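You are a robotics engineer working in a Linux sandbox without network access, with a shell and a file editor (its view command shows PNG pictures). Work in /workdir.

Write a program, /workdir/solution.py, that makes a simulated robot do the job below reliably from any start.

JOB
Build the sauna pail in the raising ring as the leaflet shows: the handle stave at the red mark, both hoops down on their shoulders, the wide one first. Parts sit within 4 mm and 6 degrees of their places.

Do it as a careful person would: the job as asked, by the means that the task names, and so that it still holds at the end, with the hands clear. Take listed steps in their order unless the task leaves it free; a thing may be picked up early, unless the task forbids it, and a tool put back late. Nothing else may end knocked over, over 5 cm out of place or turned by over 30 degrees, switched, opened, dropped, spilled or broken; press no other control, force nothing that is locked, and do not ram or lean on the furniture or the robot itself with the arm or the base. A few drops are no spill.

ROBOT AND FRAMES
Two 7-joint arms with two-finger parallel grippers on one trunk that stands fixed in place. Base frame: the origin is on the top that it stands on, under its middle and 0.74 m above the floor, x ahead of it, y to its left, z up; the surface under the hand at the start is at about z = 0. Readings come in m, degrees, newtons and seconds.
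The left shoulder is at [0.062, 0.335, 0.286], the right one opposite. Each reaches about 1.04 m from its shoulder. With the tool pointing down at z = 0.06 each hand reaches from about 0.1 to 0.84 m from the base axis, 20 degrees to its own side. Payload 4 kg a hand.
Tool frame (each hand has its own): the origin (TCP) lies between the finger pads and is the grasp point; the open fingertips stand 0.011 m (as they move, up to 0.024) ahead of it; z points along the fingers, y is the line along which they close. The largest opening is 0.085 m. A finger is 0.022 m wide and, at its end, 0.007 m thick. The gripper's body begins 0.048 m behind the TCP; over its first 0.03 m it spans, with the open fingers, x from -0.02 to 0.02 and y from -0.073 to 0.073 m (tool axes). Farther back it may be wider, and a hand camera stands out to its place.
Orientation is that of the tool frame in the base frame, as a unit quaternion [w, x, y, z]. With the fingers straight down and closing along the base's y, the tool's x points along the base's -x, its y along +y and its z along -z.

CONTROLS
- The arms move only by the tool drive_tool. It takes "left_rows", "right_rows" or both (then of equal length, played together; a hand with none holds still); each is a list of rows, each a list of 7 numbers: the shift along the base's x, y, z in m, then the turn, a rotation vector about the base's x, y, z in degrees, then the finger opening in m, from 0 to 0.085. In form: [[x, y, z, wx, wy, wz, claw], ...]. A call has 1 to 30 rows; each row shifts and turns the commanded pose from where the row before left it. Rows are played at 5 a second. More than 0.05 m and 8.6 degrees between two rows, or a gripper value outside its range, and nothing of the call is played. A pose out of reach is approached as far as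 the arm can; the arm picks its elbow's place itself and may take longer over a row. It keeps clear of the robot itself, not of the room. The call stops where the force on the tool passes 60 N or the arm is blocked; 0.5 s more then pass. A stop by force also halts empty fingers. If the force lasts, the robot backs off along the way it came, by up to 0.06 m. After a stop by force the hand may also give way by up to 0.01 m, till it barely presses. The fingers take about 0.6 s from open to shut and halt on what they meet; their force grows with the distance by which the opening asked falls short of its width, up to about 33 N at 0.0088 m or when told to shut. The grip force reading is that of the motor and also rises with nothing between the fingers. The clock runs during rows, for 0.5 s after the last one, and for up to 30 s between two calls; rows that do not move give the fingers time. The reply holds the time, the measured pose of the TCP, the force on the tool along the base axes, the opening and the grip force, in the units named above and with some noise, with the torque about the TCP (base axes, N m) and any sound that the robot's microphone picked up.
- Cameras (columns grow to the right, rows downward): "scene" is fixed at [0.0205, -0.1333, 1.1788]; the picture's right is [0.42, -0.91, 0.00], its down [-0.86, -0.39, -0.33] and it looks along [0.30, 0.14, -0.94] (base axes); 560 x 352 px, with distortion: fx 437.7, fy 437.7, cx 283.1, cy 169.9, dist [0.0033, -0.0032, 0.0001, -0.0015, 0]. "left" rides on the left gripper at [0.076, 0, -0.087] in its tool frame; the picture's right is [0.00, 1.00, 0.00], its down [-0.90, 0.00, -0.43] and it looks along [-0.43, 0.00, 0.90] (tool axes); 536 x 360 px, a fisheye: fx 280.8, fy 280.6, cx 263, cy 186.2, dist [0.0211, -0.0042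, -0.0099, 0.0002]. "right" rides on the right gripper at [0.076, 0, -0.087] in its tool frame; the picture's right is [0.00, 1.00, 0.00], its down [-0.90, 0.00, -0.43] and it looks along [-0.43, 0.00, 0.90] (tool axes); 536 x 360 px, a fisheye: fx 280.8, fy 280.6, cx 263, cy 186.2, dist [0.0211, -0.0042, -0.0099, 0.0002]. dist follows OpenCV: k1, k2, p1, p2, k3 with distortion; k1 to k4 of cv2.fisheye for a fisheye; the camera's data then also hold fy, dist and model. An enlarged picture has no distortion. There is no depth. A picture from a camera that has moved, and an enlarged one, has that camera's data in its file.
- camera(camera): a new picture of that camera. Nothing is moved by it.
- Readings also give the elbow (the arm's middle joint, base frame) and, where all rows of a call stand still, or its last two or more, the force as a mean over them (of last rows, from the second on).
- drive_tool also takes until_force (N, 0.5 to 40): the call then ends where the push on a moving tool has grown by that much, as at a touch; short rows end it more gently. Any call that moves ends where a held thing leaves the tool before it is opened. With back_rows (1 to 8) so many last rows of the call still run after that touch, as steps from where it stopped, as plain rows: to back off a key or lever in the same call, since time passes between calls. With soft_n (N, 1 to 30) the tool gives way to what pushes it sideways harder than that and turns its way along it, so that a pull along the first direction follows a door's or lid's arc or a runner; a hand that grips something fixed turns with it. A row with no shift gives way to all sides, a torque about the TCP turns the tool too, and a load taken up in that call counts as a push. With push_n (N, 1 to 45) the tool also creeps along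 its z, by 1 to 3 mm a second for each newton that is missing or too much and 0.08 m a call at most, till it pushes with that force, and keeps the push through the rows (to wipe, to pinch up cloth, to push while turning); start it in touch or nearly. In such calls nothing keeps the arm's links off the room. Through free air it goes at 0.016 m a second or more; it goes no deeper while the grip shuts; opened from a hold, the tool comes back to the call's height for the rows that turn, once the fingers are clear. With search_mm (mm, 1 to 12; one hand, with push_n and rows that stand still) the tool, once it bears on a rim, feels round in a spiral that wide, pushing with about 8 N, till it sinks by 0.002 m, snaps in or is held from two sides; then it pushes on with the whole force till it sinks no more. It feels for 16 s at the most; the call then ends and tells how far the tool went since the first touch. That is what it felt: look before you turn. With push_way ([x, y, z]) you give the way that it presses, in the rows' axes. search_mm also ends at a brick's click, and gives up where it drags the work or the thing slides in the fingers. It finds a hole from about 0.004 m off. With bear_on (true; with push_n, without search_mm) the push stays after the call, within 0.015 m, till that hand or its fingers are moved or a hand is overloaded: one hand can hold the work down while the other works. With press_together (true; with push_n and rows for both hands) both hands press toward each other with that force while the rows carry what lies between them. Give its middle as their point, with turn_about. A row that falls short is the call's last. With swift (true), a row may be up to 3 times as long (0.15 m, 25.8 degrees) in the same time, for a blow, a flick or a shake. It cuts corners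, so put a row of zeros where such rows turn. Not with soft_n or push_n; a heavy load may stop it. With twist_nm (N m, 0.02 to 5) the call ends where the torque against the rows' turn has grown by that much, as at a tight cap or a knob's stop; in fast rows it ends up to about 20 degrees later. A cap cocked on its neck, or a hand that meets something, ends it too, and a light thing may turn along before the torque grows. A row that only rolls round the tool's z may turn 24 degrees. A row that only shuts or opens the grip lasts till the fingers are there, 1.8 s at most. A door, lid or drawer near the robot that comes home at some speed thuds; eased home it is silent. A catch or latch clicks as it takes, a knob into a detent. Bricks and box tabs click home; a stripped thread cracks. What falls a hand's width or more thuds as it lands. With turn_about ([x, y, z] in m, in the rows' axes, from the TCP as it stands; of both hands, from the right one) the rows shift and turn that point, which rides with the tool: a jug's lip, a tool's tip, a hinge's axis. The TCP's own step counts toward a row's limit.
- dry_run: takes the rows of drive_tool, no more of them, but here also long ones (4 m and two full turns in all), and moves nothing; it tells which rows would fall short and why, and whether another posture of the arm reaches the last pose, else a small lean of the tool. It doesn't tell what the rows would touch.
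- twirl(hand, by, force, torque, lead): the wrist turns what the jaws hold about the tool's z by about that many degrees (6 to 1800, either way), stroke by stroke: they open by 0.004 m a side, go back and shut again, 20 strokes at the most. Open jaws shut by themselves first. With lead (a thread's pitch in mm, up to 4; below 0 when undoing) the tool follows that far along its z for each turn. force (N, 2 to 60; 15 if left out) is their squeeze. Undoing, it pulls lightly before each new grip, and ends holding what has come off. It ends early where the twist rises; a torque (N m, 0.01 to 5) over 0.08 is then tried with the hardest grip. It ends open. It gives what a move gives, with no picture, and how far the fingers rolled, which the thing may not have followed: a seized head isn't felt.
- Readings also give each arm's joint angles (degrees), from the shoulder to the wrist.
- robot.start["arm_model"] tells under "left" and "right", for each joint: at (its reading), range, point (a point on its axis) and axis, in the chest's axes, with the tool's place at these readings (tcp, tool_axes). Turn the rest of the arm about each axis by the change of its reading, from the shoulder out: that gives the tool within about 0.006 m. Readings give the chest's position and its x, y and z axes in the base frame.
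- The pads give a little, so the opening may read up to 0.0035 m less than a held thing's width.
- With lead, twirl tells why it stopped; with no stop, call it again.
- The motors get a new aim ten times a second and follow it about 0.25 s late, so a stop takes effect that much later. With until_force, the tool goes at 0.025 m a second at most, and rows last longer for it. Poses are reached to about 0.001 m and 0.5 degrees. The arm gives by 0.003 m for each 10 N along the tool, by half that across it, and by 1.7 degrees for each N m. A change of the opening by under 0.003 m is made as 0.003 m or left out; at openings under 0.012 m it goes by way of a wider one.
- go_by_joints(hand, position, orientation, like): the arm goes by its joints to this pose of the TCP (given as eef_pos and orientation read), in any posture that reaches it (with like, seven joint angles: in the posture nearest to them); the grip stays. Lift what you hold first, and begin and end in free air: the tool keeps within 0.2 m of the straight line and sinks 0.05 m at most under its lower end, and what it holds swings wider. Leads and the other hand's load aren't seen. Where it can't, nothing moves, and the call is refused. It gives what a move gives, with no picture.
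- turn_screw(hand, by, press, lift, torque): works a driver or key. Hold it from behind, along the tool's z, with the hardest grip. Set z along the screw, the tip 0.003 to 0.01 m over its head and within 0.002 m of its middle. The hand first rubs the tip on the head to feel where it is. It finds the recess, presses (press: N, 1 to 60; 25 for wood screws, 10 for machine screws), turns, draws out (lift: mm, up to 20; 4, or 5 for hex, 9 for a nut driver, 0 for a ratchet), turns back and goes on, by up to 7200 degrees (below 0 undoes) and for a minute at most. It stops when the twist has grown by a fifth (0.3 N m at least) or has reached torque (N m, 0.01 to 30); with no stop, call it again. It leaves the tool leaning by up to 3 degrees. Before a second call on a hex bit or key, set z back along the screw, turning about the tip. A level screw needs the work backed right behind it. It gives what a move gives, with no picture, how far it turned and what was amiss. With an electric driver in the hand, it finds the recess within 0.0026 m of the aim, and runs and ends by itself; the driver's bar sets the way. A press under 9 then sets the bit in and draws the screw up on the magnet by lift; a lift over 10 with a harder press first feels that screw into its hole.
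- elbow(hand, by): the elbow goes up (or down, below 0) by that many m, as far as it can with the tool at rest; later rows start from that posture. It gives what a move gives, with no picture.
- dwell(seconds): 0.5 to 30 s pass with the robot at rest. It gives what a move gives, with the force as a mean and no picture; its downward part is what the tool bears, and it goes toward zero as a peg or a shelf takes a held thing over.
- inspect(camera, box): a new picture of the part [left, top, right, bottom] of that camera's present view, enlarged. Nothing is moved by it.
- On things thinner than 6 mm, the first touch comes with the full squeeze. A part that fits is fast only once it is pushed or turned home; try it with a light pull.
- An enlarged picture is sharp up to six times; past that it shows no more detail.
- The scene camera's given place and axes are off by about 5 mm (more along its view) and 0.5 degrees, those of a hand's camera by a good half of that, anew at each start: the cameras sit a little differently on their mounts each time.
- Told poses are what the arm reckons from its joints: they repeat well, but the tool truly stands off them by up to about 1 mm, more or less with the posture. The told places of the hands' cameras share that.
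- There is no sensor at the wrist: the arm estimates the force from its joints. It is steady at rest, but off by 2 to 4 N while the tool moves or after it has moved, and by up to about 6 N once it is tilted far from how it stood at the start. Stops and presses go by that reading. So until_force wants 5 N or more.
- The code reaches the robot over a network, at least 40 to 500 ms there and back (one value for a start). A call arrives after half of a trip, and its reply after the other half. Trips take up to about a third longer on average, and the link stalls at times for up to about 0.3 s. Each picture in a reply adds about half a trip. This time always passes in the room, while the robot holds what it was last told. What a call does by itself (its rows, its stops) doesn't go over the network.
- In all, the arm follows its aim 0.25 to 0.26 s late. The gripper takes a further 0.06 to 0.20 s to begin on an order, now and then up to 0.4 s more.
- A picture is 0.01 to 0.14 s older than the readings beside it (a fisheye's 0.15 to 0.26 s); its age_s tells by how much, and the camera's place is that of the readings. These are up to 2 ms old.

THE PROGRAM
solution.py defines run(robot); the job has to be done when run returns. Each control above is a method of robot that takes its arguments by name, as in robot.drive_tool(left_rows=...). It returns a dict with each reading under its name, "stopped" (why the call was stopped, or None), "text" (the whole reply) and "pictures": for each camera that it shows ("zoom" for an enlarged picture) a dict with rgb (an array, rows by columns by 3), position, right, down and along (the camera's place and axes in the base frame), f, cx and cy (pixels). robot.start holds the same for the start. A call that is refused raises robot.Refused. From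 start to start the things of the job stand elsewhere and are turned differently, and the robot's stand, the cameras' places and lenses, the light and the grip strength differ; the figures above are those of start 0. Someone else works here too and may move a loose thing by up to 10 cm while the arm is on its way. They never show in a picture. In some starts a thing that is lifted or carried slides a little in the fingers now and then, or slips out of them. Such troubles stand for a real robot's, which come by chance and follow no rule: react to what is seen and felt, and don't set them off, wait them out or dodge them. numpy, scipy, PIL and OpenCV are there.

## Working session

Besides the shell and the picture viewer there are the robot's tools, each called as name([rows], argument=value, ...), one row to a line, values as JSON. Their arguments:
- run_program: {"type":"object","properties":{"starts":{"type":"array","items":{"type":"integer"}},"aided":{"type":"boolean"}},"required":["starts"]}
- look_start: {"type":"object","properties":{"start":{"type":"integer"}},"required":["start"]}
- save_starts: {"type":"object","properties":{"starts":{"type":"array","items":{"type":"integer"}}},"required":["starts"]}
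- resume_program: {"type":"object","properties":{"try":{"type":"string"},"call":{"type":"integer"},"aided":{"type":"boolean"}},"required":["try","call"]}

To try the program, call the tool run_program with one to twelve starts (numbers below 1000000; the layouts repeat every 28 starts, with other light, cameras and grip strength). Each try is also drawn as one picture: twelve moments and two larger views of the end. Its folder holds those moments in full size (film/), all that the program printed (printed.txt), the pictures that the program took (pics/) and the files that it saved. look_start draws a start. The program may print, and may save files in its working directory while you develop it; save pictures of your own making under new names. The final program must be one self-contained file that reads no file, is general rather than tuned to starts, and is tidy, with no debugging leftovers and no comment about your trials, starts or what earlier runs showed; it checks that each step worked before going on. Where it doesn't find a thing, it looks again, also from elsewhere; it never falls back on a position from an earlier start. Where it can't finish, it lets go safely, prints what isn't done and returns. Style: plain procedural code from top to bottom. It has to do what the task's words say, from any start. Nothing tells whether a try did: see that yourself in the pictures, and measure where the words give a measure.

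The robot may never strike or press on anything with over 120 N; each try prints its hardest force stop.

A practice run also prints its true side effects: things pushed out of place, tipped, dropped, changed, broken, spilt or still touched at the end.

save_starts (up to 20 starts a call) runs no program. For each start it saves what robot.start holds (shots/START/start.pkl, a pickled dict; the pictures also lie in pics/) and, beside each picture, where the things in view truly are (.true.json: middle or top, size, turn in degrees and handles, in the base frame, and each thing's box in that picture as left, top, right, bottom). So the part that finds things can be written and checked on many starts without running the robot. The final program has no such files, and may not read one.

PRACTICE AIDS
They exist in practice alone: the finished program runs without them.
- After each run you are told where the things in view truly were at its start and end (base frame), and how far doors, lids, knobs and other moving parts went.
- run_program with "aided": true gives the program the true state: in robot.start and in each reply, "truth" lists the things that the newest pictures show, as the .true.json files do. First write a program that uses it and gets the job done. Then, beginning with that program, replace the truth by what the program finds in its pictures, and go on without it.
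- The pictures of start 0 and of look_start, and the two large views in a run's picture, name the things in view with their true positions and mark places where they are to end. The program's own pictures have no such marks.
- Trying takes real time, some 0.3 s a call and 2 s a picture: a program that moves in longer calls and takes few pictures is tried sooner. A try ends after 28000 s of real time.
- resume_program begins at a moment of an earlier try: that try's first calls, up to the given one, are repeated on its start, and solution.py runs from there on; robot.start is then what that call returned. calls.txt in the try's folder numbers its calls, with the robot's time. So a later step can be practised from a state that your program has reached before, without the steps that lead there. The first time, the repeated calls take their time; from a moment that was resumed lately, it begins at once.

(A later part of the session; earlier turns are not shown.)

```bash
cd /workdir; cat src/65_spot.py
```

```text
# ---------------------------------------------------------------- surveying the table

def tints(pics, mix, height, low, high, cell):
    """For each picture, a plan of a blend of log colours against the table's; NaN where not shown."""
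    plans = []
    for pic in pics:
        plan, shown = plan_view(pic, height, low, high, cell)
        table = np.median(np.log(pic.rgb[::5, ::5] + 0.02) @ mix)
        plans.append(np.where(shown, np.log(plan + 0.02) @ np.float32(mix) - table, np.nan))
    return np.array(plans, np.float32)


def mean_plan(plans):
    return np.nansum(plans, 0) / np.maximum(np.isfinite(plans).sum(0), 1.5)


def least_plan(plans):
    return np.nan_to_num(np.fmin.reduce(plans))


def locate(zones, size, headings, low, cell, least):
    """Scores and level poses of a pattern: zones(x, y) lists plans with a weight and a mask each."""
    x, y = (np.indices([2 * int(size / cell) + 1] * 2) - int(size / cell)) * cell
    scores, poses = [], []
    for T in turn("z", headings):
        score = sum(cv2.filter2D(plan, -1, weight * mask / mask.sum(), borderType=cv2.BORDER_CONSTANT)
                    for plan, weight, mask in zones(x * T[0, 0] + y * T[1, 0], x * T[0, 1] + y * T[1, 1]))
        peaks = (score > least) & (score == cv2.dilate(score, np.ones((9, 9))))
        scores.append(score[peaks])
        poses.append(shift(*(low + cell * np.argwhere(peaks)).T) @ T)
    return np.concatenate(scores), np.concatenate(poses)


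def best_apart(scores, poses, distance):
    """The poses from the best score down, without near repeats."""
    kept, order = [], np.argsort(-scores)
    while len(order):
        kept.append(poses[order[0]])
        near = np.linalg.norm(poses[order, :2, 3] - kept[-1][:2, 3], axis=1) < distance
        order = order[~(near & (np.abs(poses[order, :3, 2] @ kept[-1][:3, 2]) > 0.9))]
    return kept


def spot_leaflet(pics, low, high):
    """Boxes round the leaflet, a white board that leans back from its foot; none if not seen."""
    plans = tints(pics, [-1, 0, 1], 0.0, low, high, 0.004).clip(0, 0.4)
    white, always_white = mean_plan(plans), least_plan(plans)

    def zones(x, y):
        board = (x > 0) & (x < 0.02) & (np.abs(y) < 0.21)
        return [(white, 1, board), (white, -1, (x < 0) & (x > -0.05) & (np.abs(y) < 0.21)),
                (always_white, -0.3, (x > 0) & (x < 0.1) & (np.abs(np.abs(y) - 0.22) < 0.01)),
                (always_white, 0.3, (x > 0) & (x < 0.1) & (np.abs(np.abs(y) - 0.2) < 0.01))]

    feet = best_apart(*locate(zones, 0.25, np.arange(-45.0, 45.0, 1.5), low, 0.004, 0.15), 1.0)
    return [box for foot in feet[:1]
            for box in ((foot @ turn("y", 30) @ shift(0.03, 0, 0.153), np.array([0.032, 0.213, 0.155])),
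                        (foot @ shift(0.14, 0, 0.1), np.array([0.06, 0.213, 0.1])))]


def rack_guesses(pics, rack, low, high, covers):
    """Rough poses of dark blocks with a row of darker slots, of this rack's size."""
    cell, length = 0.002, rack.corners[:, 1].max()
    plans = tints(pics, [0, 1, 0], RACK_TOP, low, high, cell).clip(-1.5, 0.0)
    dark, pale = least_plan(plans), -least_plan(-plans)
    x, y = np.indices(dark.shape) * cell + low[:, None, None]
    dark[inside(np.c_[x.ravel(), y.ravel(), np.full(x.size, 0.033)], covers, 0.003).reshape(x.shape)] = -0.6
    dark[np.hypot(x - S.ring[0, 3], y - S.ring[1, 3]) < RING_OUTER + 0.015] = 0.0

    def zones(x, y):
        body = (np.abs(x) < 0.032) & (np.abs(y) < length)
        slot = body & (np.abs(x) < 0.0225) & (np.abs((y + length + 0.004) % 0.046 - 0.023) < 0.007)
        return [(pale, 0.5, (np.abs(x) < 0.038) & (np.abs(y) < length + 0.012) & ~body), (dark, -1, slot),
                (dark.clip(-1.5, -0.6) - dark.clip(-0.6, 0), 1, body & ~slot)]

    return best_apart(*locate(zones, 0.155, np.arange(-90.0, 90.0, 4.0), low, cell, -0.1), 0.03)


def rack_places(rack):
    """The poses of staves that stand upright in the rack's slots."""
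    along = 0.046 * (np.arange(rack.slots) - (rack.slots - 1) / 2)
    return rack.pose @ shift(0, along, RACK_FLOOR + HALF_LENGTH) @ turn("z", 90)


def hoop_guesses(red, hoop, low, cell):
    """Rough poses of a hoop in a block of cells: circles through two red cells that meet many more."""
    radius, corner = hoop.corners[:, 0].max() - 0.001, np.r_[low, 0]
    spots = np.argwhere(red > 0.7) * cell + corner
    if not len(spots):
        return []
    a, b = spots[S.random.integers(len(spots), size=(2, 300000))]
    half = np.linalg.norm(a - b, axis=1) / 2
    some = np.flatnonzero((half > 0.5 * radius) & (half < radius))[:5000]
    chords = facing((b - a)[some], [0.01, 0.02, 1], (a + b)[some] / 2)
    rolls = turn("z", np.arange(0.0, 360.0, 15.0))[:, None]
    poses = (chords @ rolls @ shift(np.sqrt(radius**2 - half[some]**2)) @ turn("x", 90)).reshape(-1, 4, 4)
    poses = poses[poses[:, 2, 2] > -0.05]
    points = placed(poses, circle(radius, 0, 30))
    scores = ndimage.map_coordinates(red, (points - corner).T / cell, order=0).mean(0)
    scores += 0.1 * (points[..., 2].max(1) < 0.025)
    return best_apart(scores[scores > 0.4], poses[scores > 0.4], 0.02)


def lying_guesses(pics, low, high):
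    """Rough poses of pale boards of a stave's size that lie, lean or stand on edge within these bounds."""
    cell, rise, border = 0.003, 0.008, 24
    low, high = low - border * cell, high + border * cell
    slopes, pale = [], []
    for height in 0.01 + rise * np.arange(14):
        plans = tints(pics, [0, 0, 1], height, low, high, cell)
        slope = np.stack(np.gradient(ndimage.gaussian_filter(plans, (0, 0.7, 0.7)), axis=(1, 2)), -1)
        slopes.append(mean_plan(slope / np.sqrt((slope**2).sum(-1, keepdims=True) + 0.08**2)))
        pale.append(mean_plan(plans))
    slopes, pale = np.array(slopes, np.float32).reshape(-1, 2), np.array(pale, np.float32)
    likely = ndimage.uniform_filter(pale[:7], (1, 5, 5)).max(0) > 0.05
    cells = np.argwhere(likely[border:-border, border:-border]) + border
    strides = np.array([pale.shape[2], 1, pale[0].size])
    along = np.outer(np.linspace(-1, 1, 7), [0, 0, 0.048])

    def spots(points):
        steps = np.round((points - [0, 0, 0.01]) / [cell, cell, rise]).astype(int)
        return (steps @ strides)[:, None] + cells @ strides[:2]

    broad, narrow = (0.0195, shift(0.004)), (0.006, shift(0.016) @ turn("z", 90))
    lies = [(0.01, 0, 0), (0.02, 0, 0), (0.035, 0, 0), (0.022, 0, 40), (0.019, 10, 0), (0.035, 10, 0), (0.028, 19, 0),
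            (0.043, 20, 0), (0.036, 28, 0), (0.043, 37, 0), (0.05, 50, 0), (0.057, 64, 0)]
    scores, poses = [], []
    for height, pitch, roll, half_width, middle in [lie + broad for lie in lies] + [(0.035, 0, 0) + narrow]:
        across = np.outer([-1, 0, 1], [0, 0.55 * half_width, 0])
        sides = [(along + [0, half_width * s, 0], (0, s, 0)) for s in (1, -1)]
        sides += [(across + [0, 0, 0.057 * s], (0, 0, s)) for s in (1, -1)]
        headings = turn("z", np.arange(0, 360 if pitch or roll else 180, 7.5))
        for T in shift(z=height) @ headings @ turn("y", 90 - pitch) @ turn("z", roll):
            falls = [-slopes[spots(placed(T, points))].mean(0) @ unit(T[:2, :3] @ out) for points, out in sides]
            paleness = np.minimum(pale.ravel()[spots(placed(T, along))], 0.3).mean(0)
            score = np.array([0.25, 0.25, 0.15, 0.15]) @ falls + 0.2 * np.minimum(*falls[:2]) + paleness - 0.3
            scores.append(score[score > 0.35])
            poses.append(shift(*(low + cell * cells[score > 0.35]).T) @ T @ middle)
    return best_apart(np.concatenate(scores), np.concatenate(poses), 0.025)


def standing_guesses(pics, low, high):
    """Rough poses of staves whose pale tops show within these bounds, the best outlined first."""
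    plans = tints(pics, [0, 0, 1], 0.119, low, high, 0.002)
    top = least_plan(plans).clip(-0.2, 0.5) * (np.isfinite(plans).sum(0) > 1)

    def zones(x, y):
        return [(top, 1, (np.abs(x) < 0.003) & (np.abs(y) < 0.015)),
                (top, -0.9, (np.abs(np.abs(x) - 0.0095) < 0.0025) & (np.abs(y) < 0.02))]

    def outlined(guess):
        faces = guess @ TURNED_OVER[:2] @ turn("y", -LEAN)
        return max(align(pics, S.plain, T, (0.006, 0.004, 0.002))[1] for T in faces)

    tops = best_apart(*locate(zones, 0.025, np.arange(0.0, 180.0, 15.0), low, 0.002, 0.17), 0.02)
    return sorted((T @ shift(z=0.119 - HALF_LENGTH) for T in tops), key=outlined, reverse=True)


def inside(points, boxes, margin=0.0):
    """Which points lie within the boxes."""
    return box_gap(np.c_[points, np.zeros(len(points))][:, None], boxes) < margin


def likely_poses(pics, shape, guess, hiders):
    """Poses near a guess in which a stave may be: any way round, standing, on edge or lying flat."""
    guesses = guess @ TURNED_OVER
    x, z, position = guesses[:, :3, 0], guesses[:, :3, 2], guesses[:, :3, 3]
    if abs(guess[2, 2]) > 0.9:
        return np.vstack([guesses[:1], facing(z * [0, 0, 1], x, position) @ turn("y", -LEAN)])
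    if abs(guess[2, 1]) > 0.9:
        on_edge = facing(z, x * [1, 1, 0], position)
        return on_edge @ turn("z", SECTOR / 2 * on_edge[:, 2, 1])
    if guess[2, 3] > 0.02:
        return guesses
    flat = facing(z * [1, 1, 0], x * [0, 0, 1], position * [1, 1, 0] + [0, 0, 0.007])
    return np.array([fit(pics, shape, flat, hiders, 0.0015, 0, FLAT)[0], *guesses])


def identify(pics, guess, hiders, finest):
    """The stave, plain or with the handle and any way round, that best fits the pictures near a guess."""
    hiders = hiders + boxes_of(S.racks.values())
    guesses = likely_poses(pics, S.plain, guess, hiders)
    on_its_head = guesses[:, 2, 2] < -0.9
    T, share = fit(pics, S.plain, guesses[~on_its_head], hiders, finest)
    stave = SimpleNamespace(shape=S.plain, pose=T, share=share)
    if on_its_head.any() and finest <= 0.001:
        T, share = fit(pics, S.plain, guesses[on_its_head], hiders, finest)
        if share > 1.15 * stave.share:
            stave = SimpleNamespace(shape=S.plain, pose=T, share=share)
    if next_slot() == 0:
        T, share = fit(pics, S.handle, likely_poses(pics, S.handle, stave.pose, hiders), hiders, finest)
        if share > 0.85 * stave.share and align(pics, S.handle.neck, T, (0.002, 0.0015), hiders, SNUG)[1] > 0.29:
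            stave = SimpleNamespace(shape=S.handle, pose=T, share=share)
    lowest = placed(stave.pose, stave.shape.corners)[:, 2].min()
    if lowest < (0.0 if stave.pose[2, 2] > 0.9 else 0.005):
        stave.pose = shift(z=min(-lowest, 0.004)) @ stave.pose
    return stave


def measure(pics, stave, hiders):
    """The stave as close pictures show it; a lying one that fits poorly is sought along its length and afresh."""
    seen = identify(pics, stave.pose, hiders, 0.001)
    if seen.share > 0.6 or abs(seen.pose[2, 2]) > 0.9:
        return seen
    slid, _ = fit(pics, seen.shape, seen.pose @ shift(z=np.arange(-0.048, 0.05, 0.008)), hiders, tries=0)
    fresh = [guess for guess in lying_guesses(pics, stave.pose[:2, 3] - 0.04, stave.pose[:2, 3] + 0.04)
             if inside(spine(guess), hiders, 0.002).mean() < 0.4]
    return max([seen] + [identify(pics, guess, hiders, 0.001) for guess in [slid] + fresh[:2]],
               key=lambda one: one.share)


def spine(T):
    """Points along the middle of a stave."""
    return placed(T, np.outer(np.linspace(-1, 1, 9), [0, 0, 0.045]))


def lies_over(upper, lower):
    lifted = moved_balls(shift(z=np.arange(0.008, 0.06, 0.008)) @ lower.pose, lower.shape.balls - [0, 0, 0, 0.003])
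    return box_gap(lifted, boxes_of([upper])).min() < 0


def confirm(pics, guesses, finest, misses):
    """Notes the staves that show at the guesses, until so many guesses have failed.

    One that would lie over another has to show nearly as well as that does."""
    for guess in guesses:
        taken = not_staves() + railings() + boxes_of(S.loose)
        if misses and inside(spine(guess), taken, 0.002).mean() < 0.4:
            stave = identify(pics, guess, taken, finest)
            lowest = placed(stave.pose, stave.shape.corners)[:, 2].min()
            needed = max([0.4] + [other.share - 0.25 for other in S.loose if lies_over(stave, other)])
            if stave.share > needed and -0.006 < lowest < 0.05 and inside(spine(stave.pose), taken).mean() < 0.3:
                S.loose.append(stave)
            else:
                misses -= 1


def spot_staves(pics, low, high, finest):
    """Notes the staves that show within the bounds and were not known."""
    confirm(pics, standing_guesses(pics, low, high), finest, 4)
    confirm(pics, lying_guesses(pics, low, high), finest, 4 + 3 * min(S.stalls, 4))


def spot_rack(hand, slots, pics, low, high):
    """Notes the rack on this hand's side, unless it has shown more clearly before."""
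    shape, covers = rack_shape(slots), boxes_of(S.loose)
    for guess in rack_guesses(pics, shape, low, high, covers)[:1]:
        angle, across = combinations(np.arange(-12, 13, 3), np.arange(-0.018, 0.019, 0.006))
        T, share = fit(pics, shape, guess @ turn("z", angle) @ shift(across), covers, 0.0015, 2, LEVEL)
        if hand not in S.racks or share > S.racks[hand].share:
            S.racks[hand] = SimpleNamespace(shape=shape, slots=slots, pose=T, share=share)


def spot_hoops(pics, low, high):
    """Finds the hoops that are not yet round the pail; a ring that suits both goes to the better fit."""
    cell, covers, found = 0.004, boxes_of(S.loose + S.seated) + S.leaflet, []
    red = np.stack([mean_plan(np.clip(5 * tints(pics, [1, -1, 0], height, low, high, cell) - 0.5, 0, 1))
                    for height in np.arange(0, 0.24, cell)], -1)
    x, y = np.indices(red.shape[:2]) * cell + (low - S.ring[:2, 3])[:, None, None]
    red[np.hypot(x, y) < RING_OUTER, :int(0.07 / cell)] = 0.0
    for hoop in S.hoops[S.hoops_on:]:
        hoop.pose = None
        for guess in hoop_guesses(red, hoop.shape, low, cell)[:8]:
            T, share = align(pics, hoop.shape, guess, (0.005, 0.003, 0.002), covers)
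            lowest = placed(T, hoop.shape.corners)[:, 2].min()
            off_axis = np.linalg.norm(T[:2, 3] - S.ring[:2, 3])
            round_pail = off_axis < 0.03 and T[2, 2] > 0.94 and lowest < PAIL_TOP - 0.01
            if -0.014 < lowest < (PAIL_TOP + 0.02 if off_axis < 0.13 else RING_TOP) and not round_pail:
                flat = T[2, 2] > 0.995 and lowest < 0.005
                found.append((share + 0.1 * flat, shift(z=max(0, -lowest)) @ T, hoop))
    taken = []
    for merit, T, hoop in sorted(found, key=lambda result: -result[0]):
        if merit > 0.26 and hoop.pose is None and all(apart(T, other)[0] > 0.05 for other in taken):
            hoop.pose = T
            taken.append(T)


def survey():
    """Looks over each half of the table from three sides and notes what lies on it."""
    pics, centre = {}, S.ring[:2, 3]
    for hand in HANDS:
        park(OTHER[hand])
        middle, first = placed(S.ring, [0, 0.3 * SIDE[hand], 0]), 50 * S.surveys
        views = [look(hand, middle, upward([[22], [12]], side + np.array([0, -25, 25])), 0.62,
                      0.46 if S.stalls % 3 == 2 else 0.36, np.arange(6) / 2)
                 for side in (first, first + 120, first + 240)]
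        pics[hand] = [pic for pic in views if pic]
        if not pics[hand]:
            raise Setback(f"the {hand} camera gets no view of the table")
    everything = pics["left"] + pics["right"]
    S.surveys += 1
    if S.surveys == 1 and calibrate(S.ring_pics + everything) > 0.0007:
        raise Setback("the cameras do not agree on where the ring is")
    S.leaflet = spot_leaflet(everything, centre - [0, 0.45], centre + [0.45, 0.45]) or S.leaflet
    for hand, slots, right_end, left_end in (("left", 6, -0.03, 0.62), ("right", 5, -0.76, 0.03)):
        low, high = centre + [-0.36, right_end], centre + [0.43, left_end]
        spot_staves(pics[hand], low, high, 0.002)
        if hand not in S.racks or S.racks[hand].share < 0.3:
            spot_rack(hand, slots, pics[hand], low, high)
        if hand in S.racks:
            confirm(pics[hand], rack_places(S.racks[hand]), 0.002, slots)
    S.loose = sorted(S.loose, key=lambda stave: (stave.shape is S.plain, -stave.share))[:STAVES - len(S.seated)]
    spot_hoops(everything, centre + [-0.36, -0.8], centre + [0.45, 0.63])


def close_views(hand, points, face, hiders):
    """Two pictures of the points from directions well apart, clear of hiders and not along the face."""
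    target, directions = points.mean(0), upward([[12], [22], [32], [42]], np.arange(0.0, 360.0, 30.0))
    costs = np.array([4 * behind(target + 0.34 * way, points, hiders).mean() for way in directions])
    costs += np.repeat([0.2, 0, 0.3, 0.7], 12) + 5 * np.maximum(0, 0.5 - np.abs(directions @ face))
    pics = []
    for _ in range(4):
        pic = look(hand, target, directions, 0.34, 0.14, costs)
        if pic is None:
            break
        if in_view(pic, points).mean() > 0.6:
            pics.append(pic)
        if len(pics) == 2:
            return pics
        costs += near_to(directions, pic.eye[:3, 3] - target)
    raise Setback(f"the {hand} camera gets no clear view of {np.round(target, 2)}")


def study(hand, stave):
    """Measures a stave and its neighbours from close by; returns the pictures."""
    park(OTHER[hand])
    points = placed(stave.pose, stave.shape.balls[:, :3])
    middle, others = points.mean(0), [other for other in S.loose if other is not stave]
    pics = close_views(hand, points, stave.pose[:3, 0], not_staves() + boxes_of(others))
    for one in [stave] + [other for other in others if np.linalg.norm(other.pose[:3, 3] - middle) < 0.12]:
        hiders = not_staves() + boxes_of([other for other in S.loose if other is not one])
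        seen = measure(pics, one, hiders)
        if seen.share > 0.35:
            vars(one).update(vars(seen))
        elif one is stave:
            raise Setback("a stave is not where it was seen")
    S.loose = [stave] + [other for other in others if inside(spine(other.pose), boxes_of([stave])).mean() < 0.5]
    spot_staves(pics, middle[:2] - 0.09, middle[:2] + 0.09, 0.001)
    return pics
```

```bash
cd /workdir; cat src/70_take.py src/90_run.py
```

```text
# ---------------------------------------------------------------- taking and holding parts
# A hold is a tool pose in a part's frame; a part's grip is the inverse: its pose in the tool frame.

PINCH_OPENING = 0.026


def top_holds(shape):
    """Holds that pinch a stave's top between its faces, upright or tilted towards an edge."""
    tilt, flip = combinations([0, 11, -11, 17, -17, 26, -26], [90, -90])
    middle = shift(z=shape.corners[:, 2].max() - 0.011)
    return middle @ turn("x", 180 + tilt) @ turn("z", flip) @ shift(z=0.012 - finger_reach(0.01)), np.abs(tilt) / 40


def side_holds(stave, pinches):
    """Holds across a stave, with their openings and costs.

    Cheap ones reach well past the stave's widest line and leave room for one of the pinches."""
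    top = stave.shape.corners[:, 2].max()
    along, side, roll, pitch, flip, gap, bite = combinations(
        np.arange(-0.048, top - 0.005, 0.008), [0, 90, 180, 270], [-24, -12, -6, 0, 6, 12, 24],
        [45, 60, 75, 90, 105, 120, 135], [0, 180], [0.009, 0.005, 0.002], [0.012, 0.008, 0.005, 0.001])
    holds = shift(z=along) @ turn("z", side + roll) @ turn("y", pitch) @ turn("z", flip)
    ways = stave.pose[2, :3] @ holds[:, :3, :3]
    broad = np.interp(along, [-0.017, -0.016, 0.037, 0.038, 0.068, 0.069],
                      [0.043, 0.0415, 0.0405, 0.039, 0.038, 0.032])
    width = np.where(side % 180, 0.013, broad)
    floor = 0.011 * np.abs(ways[:, 0]) + (width / 2 + 0.005) * np.abs(ways[:, 1]) - 0.0003
    bite = np.minimum(bite, ((stave.pose @ holds)[:, 2, 3] - floor) / np.maximum(-ways[:, 2], 0.1))
    widest = 0.0025 * np.cos(np.radians(side)) + width / 2 * np.abs(np.sin(np.radians(roll)))
    past = bite * np.sin(np.radians(pitch)) + 0.007 * np.abs(np.cos(np.radians(pitch))) - widest
    costs = (2.5 * (1 + ways[:, 2]) + np.abs(roll) / 12 + np.abs(pitch - 90) / 90 + np.abs(along + 0.07 - top) * 25
             + 700 * np.maximum(0, 0.004 - past) - 30 * past + 0.001 / gap + 3 * (along > top - 0.048))
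    keep = (ways[:, 2] < -0.55) & (past > -0.0015) & (bite > -0.0005)
    holds = (holds @ shift(z=bite - finger_reach(width)))[keep]
    bulk = hand_balls(0.04)[hand_balls(0.04)[:, 3] > 0.01]
    room = np.zeros(len(holds))
    for pinch in pinches:
        room = np.maximum(room, ball_gap(moved_balls(holds, bulk), moved_balls(pinch, bulk)))
    openings = width + 2 * gap + 0.04 * (side % 180 > 0) * np.abs(np.sin(np.radians(roll)))
    return holds, openings[keep].round(3), costs[keep] + 150 * np.maximum(0, 0.025 - room)


def ways_down(tools, opening_height):
    """For tool poses: the poses to hover at, to come down to, and to close at (n, 3, 4, 4)."""
    near = tools @ shift(z=-0.035)
    return np.stack([shift(z=np.maximum(opening_height - near[:, 2, 3], 0.03)) @ near, near, tools], 1)


def tool_gaps(tools, openings, boxes):
    """Clearance of the open gripper from the boxes at tool poses and on its way to them."""
    gaps = np.ones(len(tools))
    for opening in np.unique(openings):
        for back, up in ((0, 0), (0.015, 0), (0.035, 0), (0.035, 0.035), (0.035, 0.07), (0, 0.04)):
            some = (openings == opening) & (gaps > -0.002)
            if some.any():
                balls = moved_balls(shift(z=up) @ tools[some] @ shift(z=-back), hand_balls(opening))
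                gaps[some] = np.minimum(gaps[some], box_gap(balls, boxes))
                gaps[some] = np.minimum(gaps[some], np.where(table_gap(balls) < -0.001, -1, 1))
    return gaps


def plan_take(part, hand, holds, openings, costs, least_gap):
    """The cheapest of the holds that this hand can get to with that much room, or None.

    Where a take has failed, more room is wanted, and a hold unlike the one tried."""
    tools = part.pose @ holds
    gaps = tool_gaps(tools, openings, clutter(part))
    for missed in S.missed:
        distance, angle = apart(tools, missed)
        gaps = gaps - 0.002 * (distance < 0.05)
        costs = costs + 2 * ((distance < 0.012) & (angle < 10))
    variety = S.random.normal(0, 0.03 + 0.15 * max(S.stalls - 1, 0), len(costs))
    costs = costs + 200 * np.maximum(0, 0.006 - gaps) + variety
    order = np.argsort(costs)[gaps[np.argsort(costs)] > least_gap]
    alike = np.round(np.c_[tools[order, :3, 3] / 0.012, 6 * tools[order, :3, 2], 2 * tools[order, :3, 0]])
    order = order[np.sort(np.unique(alike, axis=0, return_index=True)[1])]
    for some in (order[:25], order[25:100], order[100::len(order) // 150 + 1]):
        best = choose(hand, ways_down(tools[some], 0.175), costs[some], hand_balls(0.06), clutter(),
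                      parked_arm(OTHER[hand]), 0.1)
        if best:
            k = some[best[0]]
            return SimpleNamespace(hand=hand, hold=holds[k], opening=openings[k], posture=best[1][0],
                                   cost=best[2] - 4 * SIDE[hand] * part.pose[1, 3])
    return None


def covered(part):
    """Whether a loose part lies over this one; of two that seem to cross, the lower one is covered."""
    return any(lies_over(other, part) and (other.pose[2, 3] > part.pose[2, 3] or not lies_over(part, other))
               for other in S.loose + S.hoops[S.hoops_on:] if other is not part and other.pose is not None)


def neighbours(stave, reach):
    """The loose staves within reach of this one, the nearest first."""
    balls = moved_balls(stave.pose, stave.shape.balls)[None]
    gaps = [box_gap(balls, boxes_of([other]))[0] for other in S.loose]
    return [S.loose[k] for k in np.argsort(gaps) if gaps[k] < reach]


def take(part, plan, pics):
    """Takes a part as planned, after a last look from just above it, and lifts it."""
    hand = plan.hand
    park(OTHER[hand])
    travel(hand, plan.posture)
    set_fingers(hand, plan.opening)
    pic = snap(hand, placed(part.pose, part.shape.balls[:, :3]).mean(0), 0.11)
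    hiders = boxes_of([other for other in [*S.loose, *S.seated, *S.racks.values()] if other is not part])
    T, _ = align(pics + [pic], part.shape, part.pose, (0.002, 0.0015, 0.001), hiders)
    if support([pic], part.shape, T, hiders) < 0.3:
        raise Setback("a part is no longer where it was measured")
    tool = shift(*(T[:2, 3] - part.pose[:2, 3])) @ part.pose @ plan.hold
    part.pose = T
    S.missed.append(tool)
    for goal in ways_down(tool[None], 0.175)[0, 1:]:
        feel_to(hand, goal)
    set_fingers(hand, 0.0)
    part.grip, S.held[hand] = inverse(S.tool[hand]) @ part.pose, part
    S.loose = [other for other in S.loose if other is not part]
    if rise(hand) or S.width[hand] < EMPTY:
        raise Setback(f"the {hand} hand did not lift its part")
    S.missed.pop()


def find_grip(hand, pics, grips, slack=FREE):
    """The held part's grip, one of these or slid from the first of them, and how well the pictures bear it out."""
    part, tool = S.held[hand], S.tool[hand]
    T, share = fit(pics, part.shape, tool @ grips, tries=4, slack=slack)
    if share < 0.5:
        pads = tool @ shift(z=finger_reach(S.width[hand]) - 0.005)
        swings = [*turn("y", np.r_[-72.0:73.0:6.0, -12.0:13.0:3.0]),
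                  *turn("x", np.r_[-36.0:37.0:4.0] * (slack is FREE))]
        spread = np.array([0.005, 0, 0.005, 0, 0, 0.1 * (slack is FREE)]) * (0.2 if is_hoop(part) else 1)
        slides = nudge(S.random.normal(0, spread, (len(swings), 6)))
        slid, better = fit(pics, part.shape, pads @ swings @ inverse(pads) @ tool @ slides @ grips[0], slack=slack)
        T = slid if better > 1.1 * share else T
    return inverse(tool) @ T, support(pics, part.shape, T)


def check_grip(hand, pics, grips, slack=FREE):
    """Notes how the hand holds its part; returns by what distance and angle that has changed."""
    part = S.held[hand]
    grip, share = find_grip(hand, pics, grips, slack)
    if share < 0.35:
        raise Setback(f"the {hand} hand does not hold its part as it should")
    before, part.grip = part.grip, grip
    return apart(before, grip)


def pinched_grips(stave):
    """The stave's grip with its top flat between the pads, and the same with its faces swapped."""
    middle = stave.grip @ stave.shape.midplane
    flat = facing(middle[:3, 2] * [1, 0, 1], middle[:3, 0] * [0, 1, 0], middle[:3, 3] * [1, 0, 1])
    return flat @ TURNED_OVER[:2] @ inverse(stave.shape.midplane)


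def held_points(hand):
    part = S.held[hand]
    return placed(S.tool[hand] @ part.grip, part.shape.balls[:, :3])


def let_go(hand, opening, back=0.04):
    """Opens the fingers and draws them off."""
    set_fingers(hand, min(opening, OPEN))
    S.held[hand] = None
    feel_to(hand, S.tool[hand] @ shift(z=-back), 20)


def rise(hand):
    """Lifts the hand and its load straight up above what stands round it; returns why it was stopped."""
    balls = moved_balls(S.tool[hand], carried_balls(hand))
    at_handle = S.seated and ball_gap(balls * [1, 1, 0, 1], np.r_[way_in(0)[3, :2, 3], 0, 0.03][None]) < 0
    lift = (0.21 if at_handle else 0.14) - table_gap(balls)
    return drive(hand, shift(z=lift) @ S.tool[hand], 0.005, until_force=25) if lift > 0.005 else None


def resting_places(hand):
    """Poses in which the held part touches the table: lying flat, or leaning if it is held by its end."""
    part = S.held[hand]
    hold, rest = inverse(part.grip), np.eye(4)
    if not is_hoop(part):
        quarters = [(axis, angle) for axis in "yx" for angle in (90, -90)]
        axis, angle = min(quarters, key=lambda quarter: (turn(*quarter) @ hold)[2, 2])
        rest = turn(axis, angle if (turn(axis, angle) @ hold)[2, 2] < -0.5 else 0.6 * angle)
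    tips = moved_balls(rest @ hold, hand_balls(S.width[hand]))
    lowest = min(placed(rest, part.shape.corners)[:, 2].min(), table_gap(tips))
    x, y, angle = combinations(np.arange(-0.16, 0.33, 0.03), np.arange(-0.52, 0.53, 0.04), np.arange(0, 360, 30))
    return S.ring @ shift(x, y, -lowest) @ turn("z", angle) @ rest


def put_down(hand):
    """Lays the held part down where it has room."""
    part, hold = S.held[hand], inverse(S.held[hand].grip)
    places = resting_places(hand)
    room = box_gap(moved_balls(places, part.shape.balls) * [1, 1, 0.1, 1], clutter())
    keep = np.flatnonzero((room > 0.012) & (places[:, 0, 3] > 0.14))
    opening = min(S.width[hand] + 0.018, OPEN)
    keep = keep[tool_gaps(places[keep] @ hold, np.full(len(keep), opening), clutter()) > 0.006]
    costs = (60 * np.maximum(0, 0.045 - room) + 3 * np.maximum(0, SIDE[hand] * places[:, 1, 3])
             + 2 * np.linalg.norm(places[:, :2, 3] - S.tool[hand][:2, 3], axis=1)
             + 10 * np.maximum(0, 0.22 - places[:, 0, 3]) + S.random.normal(0, 0.1 * S.stalls, len(places)))
    keep = keep[np.argsort(costs[keep])[:600]]
    tools = places[keep] @ hold
    park(OTHER[hand])
    best = choose(hand, np.stack([shift(z=0.15) @ tools, tools], 1), costs[keep], hand_balls(opening), clutter(),
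                  standing_arm(OTHER[hand]), 0.1)
    if best is None:
        raise Setback("there is no free place to put a part down")
    travel(hand, best[1][0])
    drive(hand, tools[best[0]], 0.005, until_force=7)
    part.pose = S.tool[hand] @ part.grip
    let_go(hand, opening)
    rise(hand)


def ways_out(stave):
    """Shifts along which a lying stave slides to where a hand can take it, the best first."""
    angle, length = combinations(np.arange(0, 360, 7.5), np.arange(0.02, 0.21, 0.015))
    ways = placed(turn("z", angle), [1, 0, 0]) * length[:, None]
    boxes = clutter(stave)
    gaps = np.array([box_gap(moved_balls(shift(*(share * ways).T) @ stave.pose, stave.shape.balls), boxes)
                     for share in np.linspace(0, 1, 9)])
    waists = placed(stave.pose, [0, 0, -0.012]) + ways
    grasps = np.stack([facing([0, 0, -1], sign * stave.pose[:3, 2], waists * [1, 1, 0] + [0, 0, 0.027])
                       for sign in (1, -1)], 1)
    room = tool_gaps(grasps.reshape(-1, 4, 4), np.full(2 * len(ways), 0.06), boxes).reshape(-1, 2)
    brush = np.maximum(0, np.minimum(gaps[0], 0.004) - gaps.min(0))
    free = ((brush < 0.007) & (gaps[-1] > 0.002) & (room.max(1) > 0.008)
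            & (waists[:, 0] > 0.12) & (waists[:, 0] < S.ring[0, 3] + 0.36))
    costs = (length + 50 * brush + 5 * np.maximum(0, 0.02 - room.max(1)) + np.maximum(0, 0.25 - waists[:, 0])
             + S.random.normal(0, 0.015 * min(S.stalls, 4), len(ways)))
    order = np.flatnonzero(free)[np.argsort(costs[free])]
    for k in np.r_[order[:10], order[10::len(order) // 40 + 1]]:
        downs = ways_down(grasps[k, room[k] > 0.008], 0.175)
        if any(choose(hand, downs, [0, 0], hand_balls(0.06), boxes, parked_arm(OTHER[hand]), 0.1) for hand in HANDS):
            yield ways[k]


def plan_drag(stave, hands):
    """How one of the hands can slide a lying stave out under its fingertips, or None."""
    side, tilt, roll = combinations(np.arange(0, 360, 45), [0, 15, 30], np.arange(0, 360, 45))
    top = placed(stave.pose, stave.shape.balls[:, :3]).mean(0) + [0, 0, 0.005]
    tools = (shift(*top) @ turn("z", side) @ turn("y", 180 + tilt) @ turn("z", roll)
             @ shift(z=-finger_reach(0) - 0.009 * np.sin(np.radians(tilt))))
    for way in ways_out(stave):
        clear = np.min([tool_gaps(shift(*(share * way)) @ tools, np.zeros(len(tools)), clutter(stave))
                        for share in (0, 0.25, 0.5, 0.75, 1)], 0) > 0.002
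        sequences = np.concatenate([ways_down(tools[clear], 0.175), shift(*way) @ tools[clear, None]], 1)
        for hand in hands:
            best = choose(hand, sequences, tilt[clear] / 15, hand_balls(0), clutter(), parked_arm(OTHER[hand]), 0.1)
            if best:
                return SimpleNamespace(hand=hand, tools=sequences[best[0]], posture=best[1][0], way=way)
    return None


def drag(plan):
    """Presses shut fingers on a lying stave and slides it along the table."""
    hand = plan.hand
    park(OTHER[hand])
    travel(hand, plan.posture)
    set_fingers(hand, 0.0)
    feel_to(hand, plan.tools[1])
    drive(hand, shift(z=-0.006) @ plan.tools[2], 0.003, until_force=6)
    drive(hand, shift(*plan.way) @ S.tool[hand], 0.004, push_n=7, push_way=[0, 0, -1])
    feel_to(hand, S.tool[hand] @ shift(z=-0.035), 25)
    rise(hand)


# ---------------------------------------------------------------- the job

def begin(robot):
    S.robot, S.random = robot, np.random.default_rng(0)
    S.arms = {hand: arm_model(hand) for hand in HANDS}
    S.zeros = {hand: np.zeros(7) for hand in HANDS}
    S.mount_error = {hand: np.eye(4) for hand in HANDS}
    S.claw, S.held = dict.fromkeys(HANDS, OPEN), dict.fromkeys(HANDS)
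    S.tool, S.joints, S.width, S.mount, S.parked, S.racks = {}, {}, {}, {}, {}, {}
    note(robot.start)
    for hand in HANDS:
        tool = pose(np.transpose(robot.start["arm_model"][hand]["tool_axes"]), robot.start[hand + "_eef_pos"])
        S.mount[hand] = inverse(tool) @ camera_pose(robot.start["pictures"][hand])
    S.plain, S.handle = stave_shape(False), stave_shape(True)
    S.hoops = [SimpleNamespace(shape=hoop_shape(*size), pose=None) for size in ((0.0772, 0.022), (0.0721, 0.014))]
    S.loose, S.seated, S.leaflet, S.ring_pics, S.missed = [], [], [], [], []
    S.begun = S.hoops_on = S.surveys = S.stalls = 0
    S.stock_taken = False


def free_hands():
    """Gets both hands up and empty, laying down what they hold."""
    for hand in HANDS:
        if S.held[hand] is not None:
            set_fingers(hand, 0.0)
        if S.width[hand] < EMPTY:
            S.held[hand] = None
        if S.held[hand] is None and S.width[hand] < 0.02:
            set_fingers(hand, PINCH_OPENING)
        rise(hand)
    for hand in HANDS:
        if S.held[hand] is not None:
            put_down(hand)


def take_stock():
    """Frees the hands and finds out how everything stands."""
    free_hands()
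    if not S.ring_pics:
        find_ring()
    S.loose = check_pail() if next_slot() is not None else []
    survey()
    S.stock_taken = True


def work():
    """Does the next thing: a hoop that has fallen against the staves is cleared off before they are mended."""
    if not S.stock_taken:
        take_stock()
    fallen = [hoop for hoop in S.hoops if hoop.pose is not None and apart(hoop.pose, S.ring)[0] < 0.18]
    if next_slot() is None:
        add_hoop()
    elif fallen:
        put_down(take_hoop(fallen[0]))
        S.stock_taken = False
    else:
        add_stave()


def succeeds(step, *arguments):
    """Runs a step; returns whether it went without a setback."""
    try:
        step(*arguments)
    except (Setback, S.robot.Refused, np.linalg.LinAlgError) as setback:
        print("Setback:", setback)
        return False
    return True


def build():
    """Works on until the pail is built, or until too many rounds in a row have brought it no further."""
    for _ in range(ROUNDS):
        if S.hoops_on == 2 or S.stalls == PATIENCE:
            break
        done = len(S.seated) + S.hoops_on
        if not succeeds(work):
            S.stock_taken = False
        S.stalls = 0 if len(S.seated) + S.hoops_on > done else S.stalls + 1


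def withdraw():
    """Lets go of whatever is still held, low over the table, and takes the arms out of the way."""
    succeeds(free_hands)
    for hand in HANDS:
        if S.held[hand] is not None:
            drive(hand, shift(z=-S.tool[hand][2, 3]) @ S.tool[hand], 0.005, until_force=7)
            set_fingers(hand, OPEN)
            S.held[hand] = None
            rise(hand)
    for hand in HANDS:
        succeeds(park, hand)


def run(robot):
    begin(robot)
    build()
    withdraw()
    missing = [f"{STAVES - len(S.seated)} of the staves"] * (len(S.seated) < STAVES)
    missing += ["the wide hoop", "the narrow hoop"][S.hoops_on:]
    print("Not in place: " + ", ".join(missing) if missing else "The pail is built.")
```

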